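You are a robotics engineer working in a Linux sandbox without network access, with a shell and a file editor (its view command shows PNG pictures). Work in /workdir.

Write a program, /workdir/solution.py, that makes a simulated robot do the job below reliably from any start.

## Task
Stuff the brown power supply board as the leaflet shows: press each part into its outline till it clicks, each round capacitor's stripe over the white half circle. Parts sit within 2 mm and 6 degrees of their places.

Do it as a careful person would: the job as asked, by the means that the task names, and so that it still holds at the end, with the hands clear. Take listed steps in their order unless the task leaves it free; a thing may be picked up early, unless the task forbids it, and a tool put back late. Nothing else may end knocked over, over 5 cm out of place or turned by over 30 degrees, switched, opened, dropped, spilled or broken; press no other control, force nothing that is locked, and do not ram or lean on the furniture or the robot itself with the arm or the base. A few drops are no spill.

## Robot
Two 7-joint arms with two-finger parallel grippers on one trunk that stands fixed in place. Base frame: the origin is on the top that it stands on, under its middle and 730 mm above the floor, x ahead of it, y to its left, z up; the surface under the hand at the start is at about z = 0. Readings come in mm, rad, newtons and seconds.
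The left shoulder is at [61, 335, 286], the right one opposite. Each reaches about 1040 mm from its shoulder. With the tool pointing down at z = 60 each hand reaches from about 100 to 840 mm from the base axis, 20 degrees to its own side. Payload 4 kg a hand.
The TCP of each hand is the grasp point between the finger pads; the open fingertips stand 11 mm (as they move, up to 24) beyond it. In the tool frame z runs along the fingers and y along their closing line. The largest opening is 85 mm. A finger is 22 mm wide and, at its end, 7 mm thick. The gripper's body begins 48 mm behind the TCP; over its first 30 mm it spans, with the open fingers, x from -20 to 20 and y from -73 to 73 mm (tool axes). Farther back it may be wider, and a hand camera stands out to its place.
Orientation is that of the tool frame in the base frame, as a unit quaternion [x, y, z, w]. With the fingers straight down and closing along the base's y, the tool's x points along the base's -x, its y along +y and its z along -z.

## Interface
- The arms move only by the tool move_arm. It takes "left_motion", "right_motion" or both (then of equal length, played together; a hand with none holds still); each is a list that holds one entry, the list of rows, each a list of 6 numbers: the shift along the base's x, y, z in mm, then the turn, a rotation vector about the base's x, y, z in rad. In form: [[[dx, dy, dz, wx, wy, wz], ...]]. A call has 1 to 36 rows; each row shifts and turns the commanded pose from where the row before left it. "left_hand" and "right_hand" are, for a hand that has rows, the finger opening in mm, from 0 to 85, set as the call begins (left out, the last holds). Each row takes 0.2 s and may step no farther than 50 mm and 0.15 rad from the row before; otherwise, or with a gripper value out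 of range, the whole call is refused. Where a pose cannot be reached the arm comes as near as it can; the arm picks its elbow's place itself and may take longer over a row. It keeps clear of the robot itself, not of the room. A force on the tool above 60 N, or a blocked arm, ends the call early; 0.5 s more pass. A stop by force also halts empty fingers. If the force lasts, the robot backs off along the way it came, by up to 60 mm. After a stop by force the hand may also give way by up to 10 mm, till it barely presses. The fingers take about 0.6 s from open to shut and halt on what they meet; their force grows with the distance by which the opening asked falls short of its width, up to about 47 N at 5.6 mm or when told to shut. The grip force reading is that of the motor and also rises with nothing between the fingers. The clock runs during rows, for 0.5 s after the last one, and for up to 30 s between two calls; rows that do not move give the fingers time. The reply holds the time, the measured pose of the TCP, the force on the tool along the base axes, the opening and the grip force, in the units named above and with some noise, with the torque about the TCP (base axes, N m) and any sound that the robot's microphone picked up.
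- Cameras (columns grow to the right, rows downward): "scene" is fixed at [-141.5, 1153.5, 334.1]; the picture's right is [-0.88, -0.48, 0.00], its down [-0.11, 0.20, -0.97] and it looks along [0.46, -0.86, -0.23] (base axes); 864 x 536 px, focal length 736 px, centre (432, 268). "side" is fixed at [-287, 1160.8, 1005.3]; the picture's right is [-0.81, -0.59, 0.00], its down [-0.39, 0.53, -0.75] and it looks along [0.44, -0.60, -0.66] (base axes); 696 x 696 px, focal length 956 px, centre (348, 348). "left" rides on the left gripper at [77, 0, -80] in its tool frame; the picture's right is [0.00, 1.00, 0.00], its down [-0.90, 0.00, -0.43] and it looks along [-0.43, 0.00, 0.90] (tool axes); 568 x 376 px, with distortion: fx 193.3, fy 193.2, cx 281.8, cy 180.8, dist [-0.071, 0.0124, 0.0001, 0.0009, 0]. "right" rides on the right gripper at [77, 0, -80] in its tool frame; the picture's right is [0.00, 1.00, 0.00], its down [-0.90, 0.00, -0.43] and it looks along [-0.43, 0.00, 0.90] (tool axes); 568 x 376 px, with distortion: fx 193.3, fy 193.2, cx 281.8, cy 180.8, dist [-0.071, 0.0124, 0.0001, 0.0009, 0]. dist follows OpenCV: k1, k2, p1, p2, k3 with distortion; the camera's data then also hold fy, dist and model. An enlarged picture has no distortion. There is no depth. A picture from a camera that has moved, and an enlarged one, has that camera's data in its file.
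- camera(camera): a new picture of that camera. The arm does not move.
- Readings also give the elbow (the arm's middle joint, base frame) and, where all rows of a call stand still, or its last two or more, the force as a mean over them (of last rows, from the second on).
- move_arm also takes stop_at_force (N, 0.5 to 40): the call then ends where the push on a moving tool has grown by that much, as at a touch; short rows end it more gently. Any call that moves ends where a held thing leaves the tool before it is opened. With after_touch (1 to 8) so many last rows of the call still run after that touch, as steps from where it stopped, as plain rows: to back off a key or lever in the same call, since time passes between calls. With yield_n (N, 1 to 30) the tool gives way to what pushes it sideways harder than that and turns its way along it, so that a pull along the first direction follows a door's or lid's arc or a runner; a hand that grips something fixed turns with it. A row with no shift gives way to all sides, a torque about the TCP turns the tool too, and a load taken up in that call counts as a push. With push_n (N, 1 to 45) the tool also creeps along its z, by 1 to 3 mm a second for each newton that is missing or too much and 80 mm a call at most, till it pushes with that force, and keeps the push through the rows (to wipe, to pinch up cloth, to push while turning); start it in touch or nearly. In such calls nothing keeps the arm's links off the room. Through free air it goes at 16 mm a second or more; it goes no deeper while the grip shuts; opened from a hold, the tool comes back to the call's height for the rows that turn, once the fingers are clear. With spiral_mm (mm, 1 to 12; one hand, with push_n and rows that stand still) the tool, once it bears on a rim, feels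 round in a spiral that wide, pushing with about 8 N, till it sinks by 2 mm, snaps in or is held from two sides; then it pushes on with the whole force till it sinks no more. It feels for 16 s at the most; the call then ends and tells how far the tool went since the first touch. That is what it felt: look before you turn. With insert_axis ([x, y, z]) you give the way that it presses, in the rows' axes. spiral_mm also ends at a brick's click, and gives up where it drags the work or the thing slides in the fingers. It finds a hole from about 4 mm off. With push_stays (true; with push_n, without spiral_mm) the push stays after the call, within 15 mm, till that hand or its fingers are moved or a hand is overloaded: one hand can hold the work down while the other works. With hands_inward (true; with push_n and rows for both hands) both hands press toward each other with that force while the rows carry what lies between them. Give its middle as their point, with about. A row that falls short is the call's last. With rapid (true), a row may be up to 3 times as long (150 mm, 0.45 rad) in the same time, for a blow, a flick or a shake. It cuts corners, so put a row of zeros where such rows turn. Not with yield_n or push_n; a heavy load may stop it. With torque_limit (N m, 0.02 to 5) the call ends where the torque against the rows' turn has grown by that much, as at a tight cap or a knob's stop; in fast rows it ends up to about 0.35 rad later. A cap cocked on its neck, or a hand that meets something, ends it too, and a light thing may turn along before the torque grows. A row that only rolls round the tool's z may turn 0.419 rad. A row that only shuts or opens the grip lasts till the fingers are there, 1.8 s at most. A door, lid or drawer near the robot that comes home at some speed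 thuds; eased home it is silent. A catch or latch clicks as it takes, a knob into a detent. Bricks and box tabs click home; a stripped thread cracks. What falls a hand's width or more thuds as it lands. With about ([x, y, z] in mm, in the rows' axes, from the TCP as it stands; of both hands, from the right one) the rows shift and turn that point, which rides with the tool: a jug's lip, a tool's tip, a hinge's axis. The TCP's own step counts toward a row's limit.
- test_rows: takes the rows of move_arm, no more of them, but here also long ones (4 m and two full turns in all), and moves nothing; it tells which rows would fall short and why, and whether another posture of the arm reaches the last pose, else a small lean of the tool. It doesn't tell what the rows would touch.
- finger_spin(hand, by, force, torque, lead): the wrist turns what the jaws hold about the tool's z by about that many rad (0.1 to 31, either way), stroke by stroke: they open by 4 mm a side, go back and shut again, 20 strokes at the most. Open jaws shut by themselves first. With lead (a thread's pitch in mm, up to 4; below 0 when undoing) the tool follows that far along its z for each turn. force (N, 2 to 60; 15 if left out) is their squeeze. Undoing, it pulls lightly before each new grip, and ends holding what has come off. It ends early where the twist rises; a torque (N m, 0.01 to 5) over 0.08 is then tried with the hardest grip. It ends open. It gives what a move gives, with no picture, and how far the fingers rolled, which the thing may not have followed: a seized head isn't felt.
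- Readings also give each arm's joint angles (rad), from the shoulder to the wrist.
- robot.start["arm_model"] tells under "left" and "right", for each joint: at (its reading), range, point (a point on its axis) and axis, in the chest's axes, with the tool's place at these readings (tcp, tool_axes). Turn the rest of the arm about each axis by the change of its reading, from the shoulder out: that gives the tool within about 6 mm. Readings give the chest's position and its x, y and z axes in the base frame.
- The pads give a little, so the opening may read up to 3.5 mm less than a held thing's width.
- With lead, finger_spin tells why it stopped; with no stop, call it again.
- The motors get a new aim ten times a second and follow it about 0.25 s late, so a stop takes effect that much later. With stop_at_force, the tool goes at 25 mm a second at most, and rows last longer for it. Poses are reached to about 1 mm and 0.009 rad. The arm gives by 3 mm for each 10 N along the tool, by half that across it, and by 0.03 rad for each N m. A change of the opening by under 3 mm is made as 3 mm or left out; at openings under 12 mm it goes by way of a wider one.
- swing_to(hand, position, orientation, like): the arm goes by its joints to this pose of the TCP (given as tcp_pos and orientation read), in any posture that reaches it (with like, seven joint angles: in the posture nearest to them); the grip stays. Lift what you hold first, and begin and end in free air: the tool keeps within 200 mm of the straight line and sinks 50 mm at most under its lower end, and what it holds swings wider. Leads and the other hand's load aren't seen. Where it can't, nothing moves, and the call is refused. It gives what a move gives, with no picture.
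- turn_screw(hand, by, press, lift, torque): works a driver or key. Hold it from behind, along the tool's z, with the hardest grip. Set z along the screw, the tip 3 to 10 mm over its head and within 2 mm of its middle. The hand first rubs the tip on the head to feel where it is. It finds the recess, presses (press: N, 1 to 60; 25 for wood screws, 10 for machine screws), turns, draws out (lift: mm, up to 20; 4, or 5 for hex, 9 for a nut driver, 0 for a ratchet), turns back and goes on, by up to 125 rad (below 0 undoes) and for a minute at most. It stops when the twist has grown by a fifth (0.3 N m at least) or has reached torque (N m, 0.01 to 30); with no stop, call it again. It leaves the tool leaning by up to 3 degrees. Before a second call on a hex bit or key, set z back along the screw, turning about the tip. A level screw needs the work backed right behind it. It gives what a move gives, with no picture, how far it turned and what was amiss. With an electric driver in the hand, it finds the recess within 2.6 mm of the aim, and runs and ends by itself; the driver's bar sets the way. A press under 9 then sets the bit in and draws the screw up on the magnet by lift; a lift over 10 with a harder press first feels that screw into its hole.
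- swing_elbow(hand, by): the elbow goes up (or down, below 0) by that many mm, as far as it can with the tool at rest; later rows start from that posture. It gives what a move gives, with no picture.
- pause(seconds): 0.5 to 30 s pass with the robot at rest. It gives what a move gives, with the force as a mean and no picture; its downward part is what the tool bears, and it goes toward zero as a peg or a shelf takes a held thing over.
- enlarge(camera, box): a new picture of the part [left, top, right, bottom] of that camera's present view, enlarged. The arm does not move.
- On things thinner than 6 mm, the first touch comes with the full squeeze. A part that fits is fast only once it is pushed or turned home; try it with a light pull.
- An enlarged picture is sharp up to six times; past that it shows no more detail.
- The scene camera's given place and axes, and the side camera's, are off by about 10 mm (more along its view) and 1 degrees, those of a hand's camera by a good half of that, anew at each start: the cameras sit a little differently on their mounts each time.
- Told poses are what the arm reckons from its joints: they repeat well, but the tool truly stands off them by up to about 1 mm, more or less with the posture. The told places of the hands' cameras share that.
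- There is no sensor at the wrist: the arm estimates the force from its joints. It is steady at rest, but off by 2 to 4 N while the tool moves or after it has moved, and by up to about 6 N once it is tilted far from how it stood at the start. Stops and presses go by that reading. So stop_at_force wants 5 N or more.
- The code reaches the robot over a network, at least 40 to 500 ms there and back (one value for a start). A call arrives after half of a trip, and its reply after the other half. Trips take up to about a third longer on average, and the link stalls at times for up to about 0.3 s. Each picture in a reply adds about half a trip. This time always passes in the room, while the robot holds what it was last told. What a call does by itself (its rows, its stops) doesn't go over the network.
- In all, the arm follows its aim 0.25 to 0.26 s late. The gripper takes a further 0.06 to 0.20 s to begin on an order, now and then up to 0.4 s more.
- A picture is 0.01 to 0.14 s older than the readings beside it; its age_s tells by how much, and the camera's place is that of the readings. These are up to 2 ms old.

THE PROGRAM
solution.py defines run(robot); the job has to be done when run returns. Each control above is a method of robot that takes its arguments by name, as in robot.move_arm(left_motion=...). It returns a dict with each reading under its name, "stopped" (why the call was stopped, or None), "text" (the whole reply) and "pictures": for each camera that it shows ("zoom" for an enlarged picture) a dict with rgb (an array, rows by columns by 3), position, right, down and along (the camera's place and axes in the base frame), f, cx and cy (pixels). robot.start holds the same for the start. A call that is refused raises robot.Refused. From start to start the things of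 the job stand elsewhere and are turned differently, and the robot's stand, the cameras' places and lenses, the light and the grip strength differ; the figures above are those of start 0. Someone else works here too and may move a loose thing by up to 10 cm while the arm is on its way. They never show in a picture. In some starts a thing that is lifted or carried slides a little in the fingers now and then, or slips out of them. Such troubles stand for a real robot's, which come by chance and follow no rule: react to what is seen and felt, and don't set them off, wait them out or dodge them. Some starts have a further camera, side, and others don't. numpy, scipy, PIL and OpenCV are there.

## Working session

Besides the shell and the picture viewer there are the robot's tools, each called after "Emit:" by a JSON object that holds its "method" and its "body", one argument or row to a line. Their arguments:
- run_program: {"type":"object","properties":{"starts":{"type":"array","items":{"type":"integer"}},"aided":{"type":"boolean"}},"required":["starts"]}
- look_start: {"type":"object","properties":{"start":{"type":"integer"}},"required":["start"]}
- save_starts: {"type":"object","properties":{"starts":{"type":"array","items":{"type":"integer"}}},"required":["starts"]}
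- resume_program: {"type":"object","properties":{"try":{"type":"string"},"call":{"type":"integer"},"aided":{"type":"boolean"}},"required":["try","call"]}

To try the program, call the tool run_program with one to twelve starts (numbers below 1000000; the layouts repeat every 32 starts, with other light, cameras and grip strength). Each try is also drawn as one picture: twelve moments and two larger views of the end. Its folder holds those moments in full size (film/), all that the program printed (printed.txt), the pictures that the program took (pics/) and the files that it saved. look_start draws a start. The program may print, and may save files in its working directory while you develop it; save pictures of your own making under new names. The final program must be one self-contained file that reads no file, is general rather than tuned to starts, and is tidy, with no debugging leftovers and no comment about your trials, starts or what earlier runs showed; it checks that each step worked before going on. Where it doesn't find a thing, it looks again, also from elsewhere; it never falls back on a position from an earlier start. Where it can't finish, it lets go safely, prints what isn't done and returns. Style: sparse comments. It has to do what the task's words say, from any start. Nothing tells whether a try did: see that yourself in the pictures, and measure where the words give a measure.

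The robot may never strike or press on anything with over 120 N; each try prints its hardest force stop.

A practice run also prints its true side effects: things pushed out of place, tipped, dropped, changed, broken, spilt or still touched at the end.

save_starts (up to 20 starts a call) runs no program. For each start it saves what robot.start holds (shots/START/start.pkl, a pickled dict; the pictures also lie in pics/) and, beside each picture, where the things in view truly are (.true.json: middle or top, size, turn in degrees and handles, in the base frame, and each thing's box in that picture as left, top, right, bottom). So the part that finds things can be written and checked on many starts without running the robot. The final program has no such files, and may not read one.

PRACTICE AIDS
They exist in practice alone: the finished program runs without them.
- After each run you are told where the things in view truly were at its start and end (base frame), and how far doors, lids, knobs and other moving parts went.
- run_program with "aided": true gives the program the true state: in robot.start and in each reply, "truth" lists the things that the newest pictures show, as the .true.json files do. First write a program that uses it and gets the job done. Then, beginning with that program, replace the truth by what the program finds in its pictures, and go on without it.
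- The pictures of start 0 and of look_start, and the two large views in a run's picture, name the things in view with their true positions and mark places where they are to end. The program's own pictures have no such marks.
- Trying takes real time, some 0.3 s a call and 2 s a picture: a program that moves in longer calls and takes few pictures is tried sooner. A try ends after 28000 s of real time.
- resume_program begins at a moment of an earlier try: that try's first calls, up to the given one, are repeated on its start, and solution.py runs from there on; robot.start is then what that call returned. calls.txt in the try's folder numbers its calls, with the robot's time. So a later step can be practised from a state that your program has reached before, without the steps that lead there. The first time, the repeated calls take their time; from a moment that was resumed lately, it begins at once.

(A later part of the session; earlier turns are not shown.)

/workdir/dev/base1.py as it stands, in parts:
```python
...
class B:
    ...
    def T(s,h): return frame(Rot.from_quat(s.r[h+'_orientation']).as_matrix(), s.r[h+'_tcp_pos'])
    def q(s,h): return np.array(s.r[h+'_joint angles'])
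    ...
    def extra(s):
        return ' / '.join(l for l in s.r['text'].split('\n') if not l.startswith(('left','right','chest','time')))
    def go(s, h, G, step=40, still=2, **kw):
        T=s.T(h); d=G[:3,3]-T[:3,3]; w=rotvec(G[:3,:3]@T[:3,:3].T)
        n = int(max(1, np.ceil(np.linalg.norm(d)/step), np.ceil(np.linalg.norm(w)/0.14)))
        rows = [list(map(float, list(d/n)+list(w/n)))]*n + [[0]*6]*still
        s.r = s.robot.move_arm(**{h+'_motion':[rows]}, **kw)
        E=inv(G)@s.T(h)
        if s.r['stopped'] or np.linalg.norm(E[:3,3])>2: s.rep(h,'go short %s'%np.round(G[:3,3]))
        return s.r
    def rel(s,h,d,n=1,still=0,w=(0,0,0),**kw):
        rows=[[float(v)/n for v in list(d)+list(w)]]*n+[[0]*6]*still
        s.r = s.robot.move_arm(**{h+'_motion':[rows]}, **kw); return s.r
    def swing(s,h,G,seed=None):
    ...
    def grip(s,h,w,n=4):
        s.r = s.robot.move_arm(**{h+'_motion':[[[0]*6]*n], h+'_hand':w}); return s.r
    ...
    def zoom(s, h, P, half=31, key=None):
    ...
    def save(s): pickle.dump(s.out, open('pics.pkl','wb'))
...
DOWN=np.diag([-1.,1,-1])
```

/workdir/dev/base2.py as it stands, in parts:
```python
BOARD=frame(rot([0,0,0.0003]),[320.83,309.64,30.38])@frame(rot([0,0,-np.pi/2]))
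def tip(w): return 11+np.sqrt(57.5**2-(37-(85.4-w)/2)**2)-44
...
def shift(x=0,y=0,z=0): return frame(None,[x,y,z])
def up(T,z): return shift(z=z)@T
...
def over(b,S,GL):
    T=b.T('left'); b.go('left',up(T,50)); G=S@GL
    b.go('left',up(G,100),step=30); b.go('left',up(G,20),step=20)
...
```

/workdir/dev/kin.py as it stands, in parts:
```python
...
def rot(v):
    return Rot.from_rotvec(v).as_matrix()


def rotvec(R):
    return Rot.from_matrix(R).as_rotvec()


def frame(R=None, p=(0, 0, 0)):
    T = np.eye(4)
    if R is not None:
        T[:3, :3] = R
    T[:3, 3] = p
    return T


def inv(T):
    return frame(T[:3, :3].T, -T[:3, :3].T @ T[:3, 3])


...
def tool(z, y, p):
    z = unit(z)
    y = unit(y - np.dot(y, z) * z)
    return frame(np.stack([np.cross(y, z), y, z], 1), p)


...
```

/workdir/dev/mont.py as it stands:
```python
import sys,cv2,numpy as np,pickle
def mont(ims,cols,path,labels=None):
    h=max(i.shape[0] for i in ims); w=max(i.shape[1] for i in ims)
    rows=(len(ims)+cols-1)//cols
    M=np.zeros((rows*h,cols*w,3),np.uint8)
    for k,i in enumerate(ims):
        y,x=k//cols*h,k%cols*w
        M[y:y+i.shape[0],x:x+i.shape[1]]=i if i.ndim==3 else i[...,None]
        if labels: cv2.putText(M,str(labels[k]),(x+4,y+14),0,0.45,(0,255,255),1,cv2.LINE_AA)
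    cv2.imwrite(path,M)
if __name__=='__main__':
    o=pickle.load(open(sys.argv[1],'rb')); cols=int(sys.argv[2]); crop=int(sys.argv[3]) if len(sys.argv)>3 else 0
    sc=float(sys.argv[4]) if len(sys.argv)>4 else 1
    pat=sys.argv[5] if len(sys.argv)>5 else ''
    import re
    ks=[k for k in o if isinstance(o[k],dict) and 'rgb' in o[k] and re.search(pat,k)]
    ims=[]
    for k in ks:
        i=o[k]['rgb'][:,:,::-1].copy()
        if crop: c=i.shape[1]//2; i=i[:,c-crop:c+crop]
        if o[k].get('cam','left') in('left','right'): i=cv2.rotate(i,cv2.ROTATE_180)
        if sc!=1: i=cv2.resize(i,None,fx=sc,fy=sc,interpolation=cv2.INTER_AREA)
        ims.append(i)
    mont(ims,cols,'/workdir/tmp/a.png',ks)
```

Emit:
{"method": "run_program", "body": {
  "starts": [0],
  "aided": true
}}

```text
start 0: the program ran to its end; ended at 281 s after 178 calls; force stops 0; side effects: none; picture: runs/008_start0/film.png
truly, at the start (base frame, mm): short white header middle [471.0, 91.0, 5.0], turned 161.0 degrees; long cream header middle [501.0, 638.0, 5.0], turned -60.0 degrees; blue relay middle [475.0, 388.0, 8.0], turned -77.0 degrees; yellow block capacitor middle [44.0, 121.0, 6.0], turned 131.0 degrees; yellow block capacitor middle [159.0, 610.0, 6.0], turned -60.0 degrees; red dipped capacitor middle [571.0, 512.0, 6.0], turned 27.0 degrees; red dipped capacitor middle [474.0, 250.0, 6.0], turned 77.0 degrees; black round capacitor middle [658.0, -79.0, 6.0], turned 160.0 degrees; black round capacitor middle [307.0, 121.0, 6.0], turned 84.0 degrees; green round capacitor middle [184.0, 338.0, 8.0], turned 54.0 degrees; green round capacitor middle [520.0, 492.0, 8.0], turned 177.0 degrees; green round capacitor middle [186.0, 123.0, 8.0], turned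 1.0 degrees; copper line choke middle [341.0, 456.0, 17.0], turned -172.0 degrees; copper line choke middle [438.0, 411.0, 9.0], turned 97.0 degrees; small teal transformer middle [444.0, 198.0, 10.0], turned 122.0 degrees; large yellow transformer middle [146.0, 224.0, 17.0], turned 108.0 degrees
truly, at the end (base frame, mm): short white header middle [393.0, 415.0, 35.0], turned -89.0 degrees; long cream header middle [501.0, 638.0, 5.0], turned -60.0 degrees; blue relay middle [475.0, 388.0, 8.0], turned -77.0 degrees; yellow block capacitor middle [44.0, 121.0, 6.0], turned 131.0 degrees; yellow block capacitor middle [159.0, 610.0, 6.0], turned -60.0 degrees; red dipped capacitor middle [571.0, 512.0, 6.0], turned 27.0 degrees; red dipped capacitor middle [474.0, 250.0, 6.0], turned 77.0 degrees; black round capacitor middle [307.0, 121.0, 6.0], turned 84.0 degrees; green round capacitor middle [184.0, 338.0, 8.0], turned 54.0 degrees; green round capacitor middle [520.0, 492.0, 8.0], turned 177.0 degrees; green round capacitor middle [186.0, 123.0, 8.0], turned 1.0 degrees; copper line choke middle [341.0, 456.0, 17.0], turned -172.0 degrees; copper line choke middle [438.0, 411.0, 9.0], turned 97.0 degrees; small teal transformer middle [444.0, 198.0, 10.0], turned 122.0 degrees; large yellow transformer middle [146.0, 224.0, 17.0], turned 108.0 degrees; finned heat sink middle [365.0, 139.0, 8.0], turned -86.0 degrees
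rt [306. 111.  25.] t 196.2 right [309.7, 77.3, 115.0] F [-0.6, -0.1, -0.2] M [-0.07, -0.07, 0.06] w 24.4 0.0 stop None | 
at t 196.2 right [309.7, 77.3, 115.0] F [-0.6, -0.1, -0.2] M [-0.07, -0.07, 0.06] w 24.4 0.0 stop None | 
gripped t 198.3 right [309.7, 77.3, 115.0] F [-0.7, -0.3, -0.2] M [-0.04, -0.08, 0.07] w 0.0 34.8 stop None | 
go short [306. 111. 105.] t 199.4 right [309.7, 77.3, 115.0] F [-0.4, -0.3, -0.2] M [-0.04, -0.04, 0.07] w 0.0 34.6 stop None | 
in t 216.2 left [329.8, -19.1, 126.4] F [0.4, 0.0, 1.7] M [0.12, 0.12, -0.07] w 21.2 0.0 stop None | 
closed t 218.1 left [330.2, -19.1, 125.5] F [0.6, 0.2, 1.8] M [0.1, 0.23, -0.24] w 0.0 35.1 stop None | 
 t 218.1 right [330.7, -56.2, 110.4] F [-0.9, -2.2, 0.7] M [0.0, 0.28, -0.1] w 0.0 35.1 stop None | 
released t 220.1 left [330.2, -19.1, 125.5] F [0.6, 0.1, 1.8] M [0.11, 0.22, -0.24] w 0.0 34.9 stop None | 
bk (0, 0) 0 [-0.3 -0.2  6.5] [1.0, -0.9, 2.0] 0.0 
bk (0, 0) 1 [-0.2  0.   5.4] [1.3, -1.2, 1.8] 0.0 
bk (0, 0) 2 [-0.2 -0.2  4.4] [1.1, -0.8, 2.1] 0.0 
bk (0, 0) 3 [-0.1  0.   3.5] [1.3, -0.6, 2.4] 0.0 
bk (0, 0) 4 [-0.1  0.   2.4] [1.6, -0.3, 2.0] 0.0 
bk (0, 0) 5 [-0.3  0.1  1.3] [1.6, -0.7, 1.8] 0.0 
bk (0, 0) 6 [-0.5 -0.2  0.2] [1.3, -0.5, 1.3] 0.0 
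bk (0, 0) 7 [-0.2  0.1 -0.5] [1.2, -0.1, 1.4] 0.0 
bk (0, 0) 8 [-0.4  0.1 -1.7] [1.0, -0.5, 1.3] 0.0 
bk (0, 0) 9 [-0.3 -0.2 -2.8] [0.9, -0.3, 1.3] 0.0 
bk (0, 0) 10 [-0.4  0.  -3.7] [1.5, -0.6, 1.2] 0.0 
bk (0, 0) 11 [-0.2  0.  -4.7] [1.3, -0.7, 1.4] 0.0 
bk (0, 0) 12 [-0.2  0.  -5.8] [1.6, -0.7, 1.3] 0.0 
bk (0, 0) 13 [-0.4  0.  -6.9] [1.9, -0.7, 1.5] 0.0 
bk (0, 0) 14 [-0.3  0.2 -7.5] [1.9, -0.8, 1.7] 0.0 
bk (0, 0) 15 [-0.4  0.1 -8.8] [1.9, -1.3, 1.7] 0.0 
bk (0, 0) 16 [-0.2  0.1 -9.8] [1.6, -1.4, 1.9] 0.0 
bk (0, 0) 17 [ -0.4   0.3 -10.1] [1.4, -2.0, 4.1] 0.0 
bk (0, 0) 18 [ -0.4   0.3 -10.1] [1.8, -3.6, 7.7] 0.0 
bk (0, 0) 19 [ -0.4   0.3 -10.1] [0.2, -1.7, 11.0] 0.0 
bk (0, 0) 20 [ -0.4   0.3 -10.1] [0.1, -1.8, 11.0] 0.0 
bk (0, 0) 21 [ -0.4   0.3 -10.1] [-0.6, -1.7, 14.1] 0.0 
pull t 270.9 left [303.3, 241.5, 53.8] F [1.8, -3.5, 7.8] M [0.15, 0.15, -0.12] w 0.0 35.0 stop None | 
pull t 272.4 left [302.9, 241.8, 55.2] F [1.0, -1.6, 0.5] M [0.36, 0.24, -0.09] w 0.0 34.9 stop None | 
pull t 274.0 left [302.9, 241.7, 58.3] F [0.6, -1.0, -0.2] M [0.21, 0.11, -0.15] w 0.0 34.9 stop None | 
pull t 275.5 left [302.8, 241.9, 61.2] F [0.5, -1.3, -0.5] M [0.24, 0.03, -0.09] w 0.0 34.5 stop None | 
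[] [302.85040081 241.63460306  30.38      ]
```

```bash
cd /workdir; head -100 runs/008_start0/printed.txt | cut -c1-200 | awk 'NR<42 || NR>80'; python3 dev/mont.py runs/008_start0/pics.pkl 5 190 1 '^sh'
```

```text
/workdir/runs/008_start0 True
swing right [468.  82. 105.] dq 1.13 dt 4.0 real 2.3 err [ 0.3 -0.1  0.3] [0.002 0.001 0.004] q [ 0.33   1.086 -1.084  1.25   0.939  1.323  3.002] qerr 0.027 None 
at t 10.6 right [467.6, 81.9, 25.1] F [-0.2, 0.8, 0.1] M [-0.18, 0.1, 0.02] w 26.0 0.0 stop None | 
gripped t 12.6 right [467.8, 82.0, 25.5] F [-0.2, 0.9, 0.5] M [-0.19, 0.09, 0.01] w 14.4 46.9 stop None | 
in t 32.2 left [330.7, -21.1, 123.3] F [-0.4, 0.1, 0.5] M [0.03, -0.13, -0.11] w 18.4 0.0 stop None | 
closed t 34.2 left [330.7, -20.8, 123.4] F [-0.6, 1.4, 0.5] M [0.09, -0.07, -0.07] w 9.6 46.9 stop None | 
 t 34.2 right [329.4, -59.9, 109.0] F [-0.6, -2.7, 1.7] M [-0.15, 0.17, -0.19] w 14.4 46.5 stop None | 
released t 36.3 left [330.8, -21.0, 123.5] F [-0.1, -0.1, 0.6] M [0.12, 0.0, -0.22] w 9.6 46.6 stop None | 
sh(0, 2.5) (0, 2.5) 0 [-0.1  2.7  5.7] [1.4, -0.5, -0.2] 9.6 
sh(0, 2.5) (0, 2.5) 1 [-0.1  2.9  4.6] [1.1, -0.1, 0.3] 9.6 
sh(0, 2.5) (0, 2.5) 2 [-0.1  2.9  4.6] [0.5, -0.4, 2.8] 9.6 
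sh(0, 2.5) (0, 2.5) 3 [-0.1  2.9  4.6] [-0.1, -0.5, 5.4] 9.6 
sh(0, 2.5) (0, 2.5) 4 [-0.1  2.9  4.6] [-0.7, -0.6, 7.6] 9.6 
sh(0, 2.5) (0, 2.5) 5 [-0.1  2.9  4.6] [-1.1, -0.7, 10.7] 9.6 
sh(0, 2.5) (0, 2.5) 6 [-0.1  3.   4.6] [-1.4, -1.2, 13.3] 9.6 
go short [381. 418.  73.] t 66.8 left [380.7, 417.2, 67.5] F [0.7, -0.3, -0.8] M [0.16, 0.1, -0.06] w 9.6 47.0 stop None | 
sh(0, 1.6) (0, 1.6) 0 [-0.2  1.8  5.9] [0.2, -0.5, 0.3] 9.6 
sh(0, 1.6) (0, 1.6) 1 [-0.1  1.8  4.6] [0.0, -0.7, 0.6] 9.6 
sh(0, 1.6) (0, 1.6) 2 [0.  2.2 4.5] [0.7, -0.8, 3.0] 9.6 
sh(0, 1.6) (0, 1.6) 3 [0.  2.1 4.5] [0.0, -1.2, 6.4] 9.6 
sh(0, 1.6) (0, 1.6) 4 [0.  2.1 4.5] [-0.7, -1.2, 9.1] 9.6 
sh(0, 1.6) (0, 1.6) 5 [0.  2.1 4.5] [-1.3, -1.2, 11.6] 9.6 
sh(0, 1.6) (0, 1.6) 6 [-0.1  2.1  4.5] [-1.9, -1.5, 13.5] 9.6 
go short [380. 418.  73.] t 83.6 left [379.9, 417.4, 68.6] F [0.4, -0.5, 0.2] M [0.06, 0.03, 0.06] w 9.6 46.9 stop None | 
sh(0, 0.8) (0, 0.8) 0 [0.3 1.1 6. ] [0.5, -0.9, 0.2] 9.6 
sh(0, 0.8) (0, 0.8) 1 [0.1 1.  5.2] [0.7, -1.2, 0.0] 9.6 
sh(0, 0.8) (0, 0.8) 2 [0.2 1.3 4.4] [0.6, -1.4, 0.9] 9.6 
sh(0, 0.8) (0, 0.8) 3 [0.2 1.1 4.4] [0.1, -1.4, 2.9] 9.6 
sh(0, 0.8) (0, 0.8) 4 [0.2 1.2 4.4] [-0.4, -1.7, 5.4] 9.6 
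sh(0, 0.8) (0, 0.8) 5 [0.2 1.2 4.4] [-0.9, -2.1, 8.1] 9.6 
sh(0, 0.8) (0, 0.8) 6 [0.2 1.2 4.4] [-1.4, -2.0, 10.6] 9.6 
sh(0, 0.8) (0, 0.8) 7 [0.2 1.2 4.4] [-2.1, -2.5, 12.9] 9.6 
go short [380. 418.  73.] t 101.9 left [379.4, 417.8, 67.4] F [1.0, -1.3, -0.6] M [0.2, 0.17, -0.17] w 9.6 47.1 stop None | 
sh(0, 0) (0, 0) 0 [-0.   0.1  5.8] [0.6, -1.3, 1.0] 9.6 
sh(0, 0) (0, 0) 1 [-0.2 -0.1  5. ] [0.6, -1.2, 1.4] 9.6 
sh(0, 0) (0, 0) 2 [-0.1  0.1  4.6] [1.1, -1.4, 3.4] 9.6 
sh(0, 0) (0, 0) 3 [-0.1  0.1  4.6] [0.7, -1.3, 4.7] 9.6 
sh(0, 0) (0, 0) 4 [-0.1  0.1  4.6] [0.1, -1.4, 7.4] 9.6 
sh(0, 0) (0, 0) 5 [-0.1  0.2  4.6] [-0.4, -1.5, 9.9] 9.6 
sh(0, 0) (0, 0) 6 [-0.1  0.2  4.6] [-0.9, -1.8, 12.3] 9.6 
sh(0, 0) (0, 0) 7 [-0.1  0.1  4.6] [-1.5, -1.9, 14.8] 9.6 
pull t 181.6 left [378.4, 417.4, 59.1] F [2.0, -0.1, 9.0] M [0.11, 0.12, 0.09] w 9.6 47.2 stop None | 
[{'name': 'short white header', 'centre': [393.0, 415.0, 35.0], 'size': [14.0, 10.0, 16.0], 'yaw': -89.0, 'tilt': 90, 'foot_top_z': [30.0, 40.0]}] [378.79759739 417.65739514  30.38      ]
REFUSED right [306. 111. 105.] True [ 0.46  1.04 -1.2   1.56  1.    1.26  2.78] it found no way there; nothing moved
go short [306. 111. 105.] t 194.0 right [309.1, 77.6, 116.1] F [-0.6, -1.1, -0.7] M [0.07, -0.08, 0.04] w 24.4 0.0 stop None | 
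go short [306. 111.  40.] t 195.1 right [309.7, 77.3, 114.9] F [-0.6, -0.2, -0.3] M [-0.07, -0.07, 0.06] w 24.4 0.1 stop None | 
go short [306. 111.  25.] t 196.2 right [309.7, 77.3, 115.0] F [-0.6, -0.1, -0.2] M [-0.07, -0.07, 0.06] w 24.4 0.0 stop None | 
at t 196.2 right [309.7, 77.3, 115.0] F [-0.6, -0.1, -0.2] M [-0.07, -0.07, 0.06] w 24.4 0.0 stop None | 
gripped t 198.3 right [309.7, 77.3, 115.0] F [-0.7, -0.3, -0.2] M [-0.04, -0.08, 0.07] w 0.0 34.8 stop None | 
go short [306. 111. 105.] t 199.4 right [309.7, 77.3, 115.0] F [-0.4, -0.3, -0.2] M [-0.04, -0.04, 0.07] w 0.0 34.6 stop None | 
in t 216.2 left [329.8, -19.1, 126.4] F [0.4, 0.0, 1.7] M [0.12, 0.12, -0.07] w 21.2 0.0 stop None | 
closed t 218.1 left [330.2, -19.1, 125.5] F [0.6, 0.2, 1.8] M [0.1, 0.23, -0.24] w 0.0 35.1 stop None | 
 t 218.1 right [330.7, -56.2, 110.4] F [-0.9, -2.2, 0.7] M [0.0, 0.28, -0.1] w 0.0 35.1 stop None | 
released t 220.1 left [330.2, -19.1, 125.5] F [0.6, 0.1, 1.8] M [0.11, 0.22, -0.24] w 0.0 34.9 stop None | 
bk (0, 0) 0 [-0.3 -0.2  6.5] [1.0, -0.9, 2.0] 0.0 
bk (0, 0) 1 [-0.2  0.   5.4] [1.3, -1.2, 1.8] 0.0 
bk (0, 0) 2 [-0.2 -0.2  4.4] [1.1, -0.8, 2.1] 0.0 
bk (0, 0) 3 [-0.1  0.   3.5] [1.3, -0.6, 2.4] 0.0 
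bk (0, 0) 4 [-0.1  0.   2.4] [1.6, -0.3, 2.0] 0.0 
bk (0, 0) 5 [-0.3  0.1  1.3] [1.6, -0.7, 1.8] 0.0 
bk (0, 0) 6 [-0.5 -0.2  0.2] [1.3, -0.5, 1.3] 0.0 
```

View /workdir/tmp/a.png

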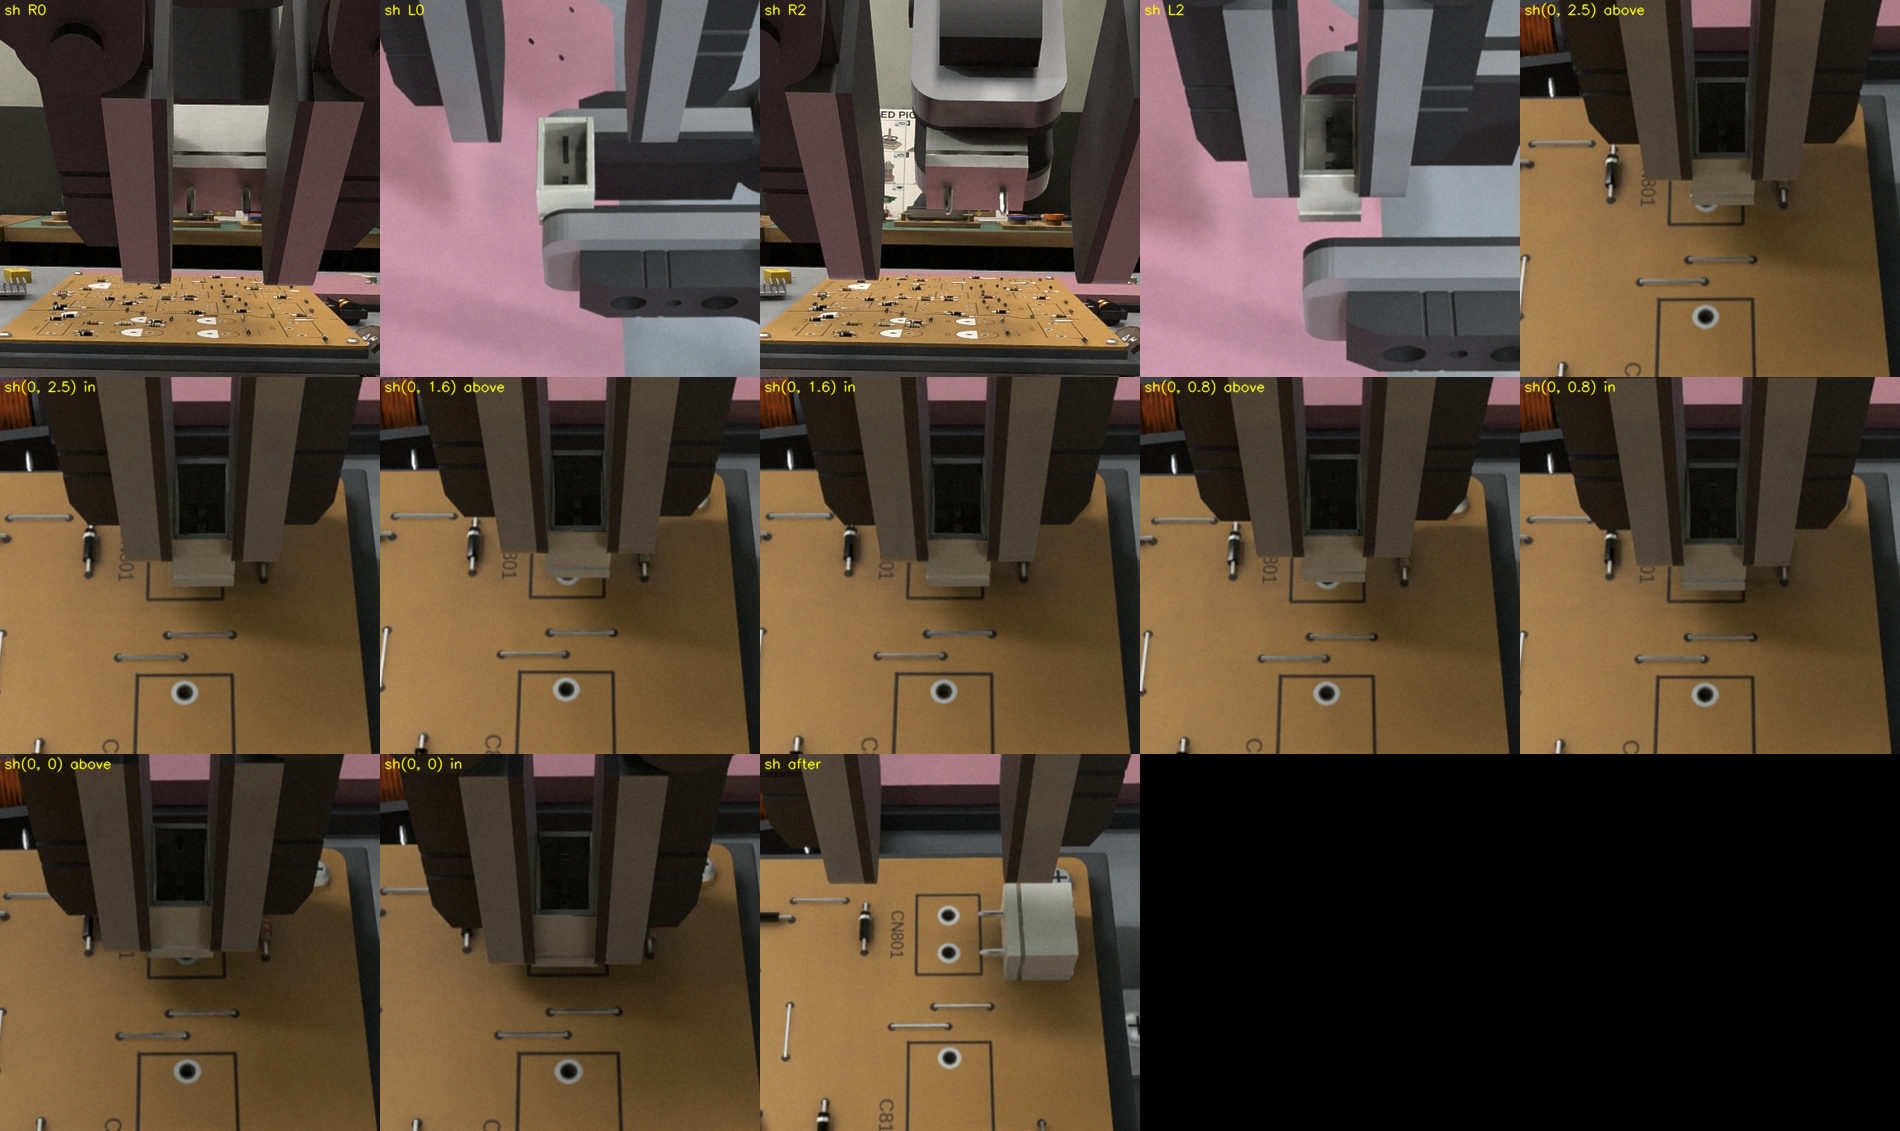

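```bash
cd /workdir; sed -n '42,80p' runs/008_start0/printed.txt | cut -c1-150; sed -n '14,22p;50,62p' runs/008_start0/calls.txt
```

```text
sh(0, 0) (0, 0) 8 [-0.1  0.2  4.6] [-2.1, -2.2, 17.0] 9.6 
sh(0, 0) (0, 0) 9 [-0.1  0.2  4.6] [-2.3, -2.8, 20.3] 9.6 
sh(0, 0) (0, 0) 10 [-0.1  0.3  4.6] [-3.0, -2.9, 22.0] 9.6 
sh(0, 0) (0, 0) 11 [-0.1  0.6  4.6] [-3.4, -2.8, 25.4] 9.6 
sh(0, 0) (0, 0) 12 [-0.1  0.5  4.6] [-2.2, -1.9, 27.3] 9.6 
sh(0, 0) (0, 0) 13 [-0.1  0.6  4.6] [-2.6, -2.0, 29.6] 9.6 
sh(0, 0) (0, 0) 14 [-0.1  0.8  4.5] [-2.7, -3.0, 32.0] 9.6 
sh(0, 0) (0, 0) 15 [-0.1  0.5  3.4] [-3.2, -2.8, 32.3] 9.6 
sh(0, 0) (0, 0) 16 [-0.1  0.3  2.5] [-3.0, -2.6, 32.4] 9.6 
sh(0, 0) (0, 0) 17 [-0.4  0.4  1.4] [-2.8, -2.5, 32.6] 9.6 
sh(0, 0) (0, 0) 18 [-0.4  0.4  0.7] [-2.6, -2.6, 33.7] 9.6 
sh(0, 0) (0, 0) 19 [-0.4  0.4  0.6] [-2.8, -2.8, 34.9] 9.6 
sh(0, 0) (0, 0) 20 [-0.3  0.5 -0.1] [-2.9, -3.0, 36.2] 9.6 
sh(0, 0) (0, 0) 21 [-0.4  0.5 -0.8] [-3.6, -3.1, 38.3] 9.6 
go short [379. 418.  70.] t 141.9 left [379.3, 417.9, 60.1] F [1.5, -1.1, 12.2] M [0.25, 0.06, -0.04] w 9.6 47.0 stop None | 
go short [379. 418.  68.] t 143.4 left [378.2, 417.3, 63.3] F [0.2, -1.2, 1.6] M [0.38, 0.18, -0.24] w 9.6 47.2 stop None | 
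sh(0, 0) (0, 0) 0 [ 0.8 -0.7  1.6] [0.3, -0.8, 1.8] 9.6 
sh(0, 0) (0, 0) 1 [ 0.8 -0.7  0.3] [0.5, -0.8, 2.0] 9.6 
sh(0, 0) (0, 0) 2 [ 0.7 -0.9 -0.6] [0.9, -0.6, 1.9] 9.6 
sh(0, 0) (0, 0) 3 [ 0.7 -0.7 -0.9] [1.1, -0.7, 3.7] 9.6 
sh(0, 0) (0, 0) 4 [ 0.8 -0.7 -0.9] [0.6, -0.8, 4.9] 9.6 
sh(0, 0) (0, 0) 5 [ 0.8 -0.7 -0.9] [0.0, -1.0, 7.5] 9.6 
sh(0, 0) (0, 0) 6 [ 0.7 -0.7 -0.9] [-0.6, -1.1, 9.9] 9.6 
sh(0, 0) (0, 0) 7 [ 0.7 -0.6 -0.9] [-1.1, -1.4, 12.6] 9.6 
sh(0, 0) (0, 0) 8 [ 0.7 -0.6 -0.9] [-1.6, -1.5, 15.0] 9.6 
sh(0, 0) (0, 0) 9 [ 0.7 -0.6 -0.9] [-2.1, -1.7, 17.5] 9.6 
sh(0, 0) (0, 0) 10 [ 0.7 -0.6 -0.9] [-2.7, -1.9, 20.1] 9.6 
sh(0, 0) (0, 0) 11 [ 0.7 -0.6 -0.9] [-3.2, -2.3, 22.7] 9.6 
sh(0, 0) (0, 0) 12 [ 0.7 -0.6 -0.9] [-3.6, -2.5, 25.1] 9.6 
sh(0, 0) (0, 0) 13 [ 0.6 -0.5 -0.9] [-4.2, -2.7, 27.7] 9.6 
sh(0, 0) (0, 0) 14 [ 0.7 -0.5 -0.9] [-4.6, -3.2, 30.2] 9.6 
sh(0, 0) (0, 0) 15 [ 0.7 -0.6 -1. ] [-2.8, -2.2, 32.4] 9.6 
sh(0, 0) (0, 0) 16 [ 0.7 -0.5 -1. ] [-5.6, -3.3, 35.1] 9.6 
sh(0, 0) (0, 0) 17 [ 0.7 -0.6 -1. ] [-4.2, -2.3, 37.1] 9.6 
sh(0, 0) (0, 0) 18 [ 0.7 -0.3 -1.2] [-4.4, -2.6, 39.3] 9.6 
sh(0, 0) (0, 0) 19 [ 0.4 -0.4 -1.8] [-4.7, -2.7, 40.6] 9.6 
pull t 177.0 left [378.4, 417.4, 59.1] F [-2.7, -2.5, 31.8] M [0.15, 0.23, 0.1] w 9.6 46.7 stop None | 
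pull t 178.5 left [378.4, 417.4, 59.1] F [-1.5, -1.2, 23.6] M [0.01, 0.2, 0.12] w 9.6 46.9 stop None | 
pull t 180.0 left [378.4, 417.4, 59.1] F [0.4, -1.0, 16.6] M [0.16, 0.17, 0.07] w 9.6 46.7 stop None | 
14 29.1 s enlarge
15 29.7 s enlarge
16 32.2 s move_arm
17 34.2 s move_arm
18 36.3 s move_arm
19 36.7 s enlarge
20 37.4 s enlarge
21 40.9 s move_arm
22 42.6 s move_arm
50 86.7 s move_arm
51 87.0 s enlarge
52 88.8 s move_arm
53 90.3 s move_arm
54 91.8 s move_arm
55 93.5 s move_arm
56 95.0 s move_arm
57 96.6 s move_arm
58 98.2 s move_arm
59 99.7 s move_arm
60 100.2 s enlarge
61 101.9 s move_arm
62 103.4 s move_arm
```

```bash
cd /workdir; cat dev/kin.py dev/base1.py dev/base2.py > solution.py; cat >> solution.py <<'EOF'
def run(robot):
    b=B(robot,pickle.load(open('/workdir/shots/0/start.pkl','rb')))
    try:
        GL=tool([0,0,-1],np.array([0,-1.,0]),[0,0,6+tip(10)])
        S=BOARD@shift(-108,58)
        print((inv(S)@b.T('left')@inv(GL))[:3,3].round(1), b.r['left_contact_force'])
        b.go('left',up(S@GL,7))
        cur=np.zeros(2)
        for off in [(0.7,0),(1.4,0),(2.1,0),(-0.7,0),(-1.4,0),(-2.1,0),(0,-0.7),(0,-1.4),(0.7,-0.7),(1.4,-0.7),(-0.7,-0.7),(-1.4,-0.7),(0.7,0.7),(1.4,0.7),(-0.7,0.7),(-1.4,0.7)]:
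            d=S[:3,:3]@np.r_[np.array(off)-cur,0]; cur=np.array(off)
            b.rel('left',d,still=1)
            b.rel('left',[0,0,-5.5],n=3,still=2); r=b.r
            print(off,(inv(S)@b.T('left')@inv(GL))[:3,3].round(1),r['left_contact_force'],r['left_grip_width'],b.extra())
            b.rel('left',[0,0,5.5],n=2,still=1)
            print('   ',(inv(S)@b.T('left')@inv(GL))[:3,3].round(1),b.r['left_contact_force'],b.extra())
    finally:
        b.save()
EOF
```

```text
(no output)
```

Emit:
{"method": "resume_program", "body": {
  "try": "runs/008_start0",
  "call": 22,
  "aided": true
}}

```text
start 0: the program ran to its end; ended at 124 s after 49 calls; force stops 0; side effects: psu mains is still touched; picture: runs/009_start0/film.png
truly, at the start (base frame, mm): short white header middle [471.0, 91.0, 5.0], turned 161.0 degrees; long cream header middle [501.0, 638.0, 5.0], turned -60.0 degrees; blue relay middle [475.0, 388.0, 8.0], turned -77.0 degrees; yellow block capacitor middle [44.0, 121.0, 6.0], turned 131.0 degrees; yellow block capacitor middle [159.0, 610.0, 6.0], turned -60.0 degrees; red dipped capacitor middle [571.0, 512.0, 6.0], turned 27.0 degrees; red dipped capacitor middle [474.0, 250.0, 6.0], turned 77.0 degrees; black round capacitor middle [658.0, -79.0, 6.0], turned 160.0 degrees; black round capacitor middle [307.0, 121.0, 6.0], turned 84.0 degrees; green round capacitor middle [184.0, 338.0, 8.0], turned 54.0 degrees; green round capacitor middle [520.0, 492.0, 8.0], turned 177.0 degrees; green round capacitor middle [186.0, 123.0, 8.0], turned 1.0 degrees; copper line choke middle [341.0, 456.0, 17.0], turned -172.0 degrees; copper line choke middle [438.0, 411.0, 9.0], turned 97.0 degrees; small teal transformer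 middle [444.0, 198.0, 10.0], turned 122.0 degrees; large yellow transformer middle [146.0, 224.0, 17.0], turned 108.0 degrees
truly, at the end (base frame, mm): short white header middle [380.0, 418.0, 45.0], turned -90.0 degrees; long cream header middle [501.0, 638.0, 5.0], turned -60.0 degrees; blue relay middle [475.0, 388.0, 8.0], turned -77.0 degrees; yellow block capacitor middle [44.0, 121.0, 6.0], turned 131.0 degrees; yellow block capacitor middle [159.0, 610.0, 6.0], turned -60.0 degrees; red dipped capacitor middle [571.0, 512.0, 6.0], turned 27.0 degrees; red dipped capacitor middle [474.0, 250.0, 6.0], turned 77.0 degrees; black round capacitor middle [307.0, 121.0, 6.0], turned 84.0 degrees; green round capacitor middle [184.0, 338.0, 8.0], turned 54.0 degrees; green round capacitor middle [520.0, 492.0, 8.0], turned 177.0 degrees; green round capacitor middle [186.0, 123.0, 8.0], turned 1.0 degrees; copper line choke middle [341.0, 456.0, 17.0], turned -172.0 degrees; copper line choke middle [438.0, 411.0, 9.0], turned 97.0 degrees; small teal transformer middle [444.0, 198.0, 10.0], turned 122.0 degrees; large yellow transformer middle [146.0, 224.0, 17.0], turned 108.0 degrees; finned heat sink middle [365.0, 139.0, 8.0], turned -86.0 degrees
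[458.1 -48.7 120.1] [1.5, -0.5, 0.2]
(0.7, 0) [ 1.2 -0.3  4.8] [-0.4, -1.3, 6.5] 9.6 
    [ 1.  -0.3  7.5] [0.4, -1.7, 0.2] 
(1.4, 0) [ 1.6 -0.1  4.7] [0.2, -1.5, 5.3] 9.6 
    [1.5 0.  7.5] [0.8, -0.6, -0.1] 
(2.1, 0) [ 2.  -0.7  4.7] [-0.3, -0.5, 6.2] 9.6 
    [ 2.8 -0.1  8.2] [0.5, -0.2, 0.2] 
(-0.7, 0) [-0.3 -0.4  4.6] [-0.7, -1.1, 6.9] 9.6 
    [-0.2 -0.6  8.2] [0.1, -1.1, 0.4] 
(-1.4, 0) [-1.3 -0.1  3.3] [0.1, 0.9, 1.3] 9.6 
    [-0.9 -0.2  9. ] [0.2, -0.3, -0.6] 
(-2.1, 0) [-1.8 -0.4  3.3] [0.3, -1.2, 0.3] 9.6 
    [-2.1 -0.7  8.7] [-1.0, -0.3, -0.3] 
(0, -0.7) [ 0.4 -0.5  4.7] [-0.4, -0.7, 4.1] 9.6 
    [ 0.3 -1.1  9. ] [-0.2, 1.1, 0.3] 
(0, -1.4) [ 0.8 -1.6  4.6] [-0.5, 0.3, 3.6] 9.6 
    [ 0.6 -1.7  8.9] [0.2, 0.4, -0.1] 
(0.7, -0.7) [ 0.6 -0.7  4.7] [-0.2, 0.5, 4.5] 9.6 
    [ 0.5 -0.8  9. ] [0.6, -1.0, 0.2] 
(1.4, -0.7) [ 1.6 -1.1  4.5] [0.5, -0.5, 0.3] 9.6 
    [ 1.4 -0.9  9.8] [0.3, -0.8, -0.5] 
(-0.7, -0.7) [-0.1 -1.   4.5] [-0.6, -0.8, 1.3] 9.6 
    [-0.4 -1.1  9.7] [0.0, -0.8, -0.1] 
(-1.4, -0.7) [-1.1 -1.2  4.2] [0.1, -0.9, 1.0] 9.6 
    [-1.1 -1.2  9.6] [-0.3, -0.9, 0.6] 
(0.7, 0.7) [1.1 0.8 4.6] [0.4, -2.0, 1.5] 9.6 
    [ 0.6  0.9 10.4] [0.1, -0.7, 0.2] 
(1.4, 0.7) [1.5 0.5 4.6] [0.6, -0.7, 0.4] 9.6 
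    [ 1.3  0.8 10.6] [0.1, -0.4, -0.6] 
(-0.7, 0.7) [-0.8  0.6  4.9] [0.4, -1.0, 1.2] 9.6 
    [-0.6  0.6 10.8] [-0.3, -0.7, -0.1] 
(-1.4, 0.7) [-1.4  0.6  5.1] [-0.2, -0.6, 1.5] 9.6 
    [-1.1  0.7 11.1] [0.5, -0.6, 0.9]
```

```bash
cd /workdir; cat dev/kin.py dev/base1.py dev/base2.py > solution.py; cat >> solution.py <<'EOF'
def run(robot):
    b=B(robot,pickle.load(open('/workdir/shots/0/start.pkl','rb')))
    try:
        GL=tool([0,0,-1],np.array([0,-1.,0]),[0,0,6+tip(10)])
        S=BOARD@shift(-108,58)
        def rep(tag): 
            r=b.r; E=inv(S)@b.T('left')@inv(GL); print(tag,r['time'],E[:3,3].round(1),np.degrees(rotvec(E[:3,:3])).round(1),r['left_contact_force'],r['left_grip_width'],b.extra())
        over(b,S,GL)
        b.go('left',up(S@GL,7)); rep('a')
        for i in range(3):
            b.go('left',up(S@GL,7),still=1); rep('corr')
        for d in ([.3,0,0],[.3,0,0],[-.3,0,0],[-.3,0,0],[0,.3,0],[0,.3,0],[0,-.3,0],[0,-.3,0]):
            b.rel('left',S[:3,:3]@d,still=1); rep(d)
        b.rel('left',[0,0,-2],still=1); rep('low')
        t=time.time()
        b.rel('left',[0,0,0],n=2,push_n=4,spiral_mm=2.5); rep('spiral'); print(time.time()-t)
        b.zoom('left',S[:3,3],45,'sp')
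        for i in range(14):
            b.rel('left',[0,0,-1],still=2); rep('d')
            if b.r['left_contact_force'][2]>28 or 'click' in b.r['text']: break
        b.zoom('left',S[:3,3],45,'in')
        for i in range(14):
            b.rel('left',[0,0,2],still=2); rep('u')
            if b.r['left_contact_force'][2]<-4: break
        b.grip('left',18); b.rel('left',[0,0,30],still=3)
        c=b.zoom('left',S[:3,3],45,' after'); print([t for t in c['truth'] if np.linalg.norm(t['centre']-S[:3,3])<30], S[:3,3])
    finally:
        b.save()
EOF
```

```text
(no output)
```

Emit:
{"method": "resume_program", "body": {
  "try": "runs/008_start0",
  "call": 22,
  "aided": true
}}

```text
start 0: the program ran to its end; ended at 111 s after 41 calls; force stops 0; side effects: none; picture: runs/010_start0/film.png
truly, at the start (base frame, mm): short white header middle [471.0, 91.0, 5.0], turned 161.0 degrees; long cream header middle [501.0, 638.0, 5.0], turned -60.0 degrees; blue relay middle [475.0, 388.0, 8.0], turned -77.0 degrees; yellow block capacitor middle [44.0, 121.0, 6.0], turned 131.0 degrees; yellow block capacitor middle [159.0, 610.0, 6.0], turned -60.0 degrees; red dipped capacitor middle [571.0, 512.0, 6.0], turned 27.0 degrees; red dipped capacitor middle [474.0, 250.0, 6.0], turned 77.0 degrees; black round capacitor middle [658.0, -79.0, 6.0], turned 160.0 degrees; black round capacitor middle [307.0, 121.0, 6.0], turned 84.0 degrees; green round capacitor middle [184.0, 338.0, 8.0], turned 54.0 degrees; green round capacitor middle [520.0, 492.0, 8.0], turned 177.0 degrees; green round capacitor middle [186.0, 123.0, 8.0], turned 1.0 degrees; copper line choke middle [341.0, 456.0, 17.0], turned -172.0 degrees; copper line choke middle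 [438.0, 411.0, 9.0], turned 97.0 degrees; small teal transformer middle [444.0, 198.0, 10.0], turned 122.0 degrees; large yellow transformer middle [146.0, 224.0, 17.0], turned 108.0 degrees
truly, at the end (base frame, mm): short white header middle [379.0, 418.0, 34.0], turned -90.0 degrees; long cream header middle [501.0, 638.0, 5.0], turned -60.0 degrees; blue relay middle [475.0, 388.0, 8.0], turned -77.0 degrees; yellow block capacitor middle [44.0, 121.0, 6.0], turned 131.0 degrees; yellow block capacitor middle [159.0, 610.0, 6.0], turned -60.0 degrees; red dipped capacitor middle [571.0, 512.0, 6.0], turned 27.0 degrees; red dipped capacitor middle [474.0, 250.0, 6.0], turned 77.0 degrees; black round capacitor middle [658.0, -79.0, 6.0], turned 160.0 degrees; black round capacitor middle [307.0, 121.0, 6.0], turned 84.0 degrees; green round capacitor middle [184.0, 338.0, 8.0], turned 54.0 degrees; green round capacitor middle [520.0, 492.0, 8.0], turned 177.0 degrees; green round capacitor middle [186.0, 123.0, 8.0], turned 1.0 degrees; copper line choke middle [341.0, 456.0, 17.0], turned -172.0 degrees; copper line choke middle [438.0, 411.0, 9.0], turned 97.0 degrees; small teal transformer middle [444.0, 198.0, 10.0], turned 122.0 degrees; large yellow transformer middle [146.0, 224.0, 17.0], turned 108.0 degrees
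 [1.2, -0.5, 0.1] 9.6 
corr 55.9 [0.2 0.  7.2] [ 0.2  0.1 -0.2] [0.7, -0.5, 0.0] 9.6 
corr 57.2 [ 0.3 -0.   7.2] [ 0.2 -0.  -0.2] [0.7, -0.6, 0.1] 9.6 
[0.3, 0, 0] 58.5 [0.2 0.  7.2] [ 0.2  0.1 -0.2] [0.7, -0.5, 0.0] 9.6 
[0.3, 0, 0] 59.8 [ 0.3 -0.   7.2] [ 0.2 -0.  -0.2] [0.7, -0.5, 0.1] 9.6 
[-0.3, 0, 0] 61.2 [ 0.3 -0.   7.2] [ 0.2 -0.  -0.2] [0.7, -0.5, 0.1] 9.6 
[-0.3, 0, 0] 62.6 [0.2 0.  7.2] [ 0.2  0.1 -0.2] [0.6, -0.5, 0.2] 9.6 
[0, 0.3, 0] 63.9 [ 0.3 -0.   7.2] [ 0.2 -0.  -0.2] [0.7, -0.4, 0.1] 9.6 
[0, 0.3, 0] 65.3 [ 0.3 -0.   7.2] [ 0.2 -0.  -0.2] [0.7, -0.4, 0.1] 9.6 
[0, -0.3, 0] 66.6 [ 0.3 -0.   7.2] [ 0.2 -0.  -0.2] [0.7, -0.4, 0.0] 9.6 
[0, -0.3, 0] 68.0 [ 0.3 -0.   7.2] [ 0.2 -0.  -0.2] [0.7, -0.4, 0.1] 9.6 
low 69.3 [-0.3  0.   4.8] [ 0.2  0.1 -0.2] [0.1, -1.0, 1.0] 9.6 
spiral 75.3 [-2.   0.4  1.5] [-0.5 -0.2  0.1] [0.0, -1.1, 1.1] 9.6 the left tool went since the first touch: [0.2, 2.2, -3.2] / stopped in row 2 (left hand): it sank and bears again, or is held from two sides; the commanded pose is now the measured one
5.853977203369141
d 77.5 [-2.   0.4  1.5] [-0.5 -0.2  0.1] [-0.2, -1.3, 2.8] 9.6 
d 79.0 [-2.   0.4  1.4] [-0.5 -0.2  0.1] [-0.7, -1.4, 5.3] 9.6 
d 80.6 [-2.   0.4  1.3] [-0.5 -0.2  0.1] [-1.4, -1.6, 7.8] 9.6 
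d 82.2 [-1.8  0.4  1.3] [-0.5 -0.3  0.1] [-1.9, -1.8, 10.3] 9.6 
d 83.7 [-1.7  0.1  0.1] [-0.5 -0.3  0.1] [-2.4, -1.9, 11.4] 9.6 heard: snap
d 85.2 [-1.7  0.1  0.1] [-0.5 -0.3  0.1] [-2.4, -1.8, 13.5] 9.6 
d 86.8 [-1.7  0.1  0.1] [-0.5 -0.3  0.1] [-3.0, -2.0, 16.0] 9.6 
d 88.3 [-1.7  0.1  0.1] [-0.5 -0.3  0.1] [-3.5, -2.3, 18.5] 9.6 
d 89.8 [-1.7  0.1  0.1] [-0.5 -0.3  0.1] [-4.0, -2.3, 21.1] 9.6 
d 91.3 [-1.7  0.1  0.1] [-0.5 -0.3  0.1] [-4.6, -2.6, 23.6] 9.6 
d 92.8 [-1.7  0.1  0.1] [-0.5 -0.3  0.1] [-5.1, -2.9, 26.1] 9.6 
d 94.5 [-1.7  0.1  0.1] [-0.5 -0.3  0.1] [-5.7, -3.0, 28.7] 9.6 
u 96.7 [-1.8  0.1 -0.1] [-0.5 -0.2  0.1] [-4.8, -2.7, 23.3] 9.6 
u 98.2 [-1.8  0.  -0.2] [-0.5 -0.2  0.1] [-3.6, -2.5, 18.2] 9.6 
u 99.7 [-1.7  0.  -0.4] [-0.5 -0.2  0.1] [-2.5, -2.0, 13.3] 9.6 
u 101.3 [-1.7  0.  -0.4] [-0.5 -0.2  0.1] [-1.4, -1.6, 8.2] 9.6 
u 102.8 [-1.7  0.  -0.4] [-0.5 -0.2  0.1] [-0.1, -1.2, 3.3] 9.6 
u 104.3 [-1.7  0.  -0.4] [-0.5 -0.2  0.1] [0.8, -0.8, -2.3] 9.6 
u 105.9 [-1.7  0.  -0.3] [-0.5 -0.2  0.1] [1.4, -0.7, -8.8] 9.6 
[{'name': 'short white header', 'centre': [379.0, 418.0, 34.0], 'size': [14.0, 10.0, 16.0], 'yaw': -90.0, 'tilt': 0, 'foot_top_z': [26.0, 42.0]}] [378.79759739 417.65739514  30.38      ]
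```

```bash
cd /workdir; cat dev/kin.py dev/base1.py dev/base2.py > solution.py; cat >> solution.py <<'EOF'
def run(robot):
    b=B(robot); t00=time.time(); print('START',t00)
    log=[]
    def go(h,G,step=45):
        q0=b.q(h); T0=b.T(h); t0=b.r['time']; t=time.time()
        b.go(h,G,step=step,still=0)
        log.append((h,q0,T0,G,b.q(h),b.T(h),b.r['time']-t0,time.time()-t,b.extra()))
    def Y(a,pitch=0): return rot([0,0,np.radians(a)])@rot([0,np.radians(pitch),0])@DOWN
    go('right',frame(DOWN,[330,-330,280]))
    b.swing('left',frame(DOWN,[350,330,250]),seed=np.array([0,0.3,0,1.8,0,1,-1.57]))
    for p,a in [((330,-20,200),0),((330,420,200),90),((200,650,200),60),((400,620,200),-60),((300,300,200),-170),((280,100,200),-90),((330,330,200),0),((250,330,130),0),((330,330,200),0),((330,600,280),0)]:
        go('left',frame(Y(a),p))
    b.swing('right',frame(DOWN,[350,-330,250]),seed=np.array([0,0.3,0,1.8,0,1,1.57]))
    for p,a,pi in [((330,-60,200),90,0),((330,-60,120),90,-50),((300,100,150),0,0),((150,100,150),120,0),((400,100,150),-120,0),((330,-60,150),0,0),((330,-60,120),90,-50),((330,-330,250),0,0)]:
        go('right',frame(Y(a,pi),p))
    b.out['log']=log; b.save(); print('END',time.time())
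EOF
```

```text
(no output)
```

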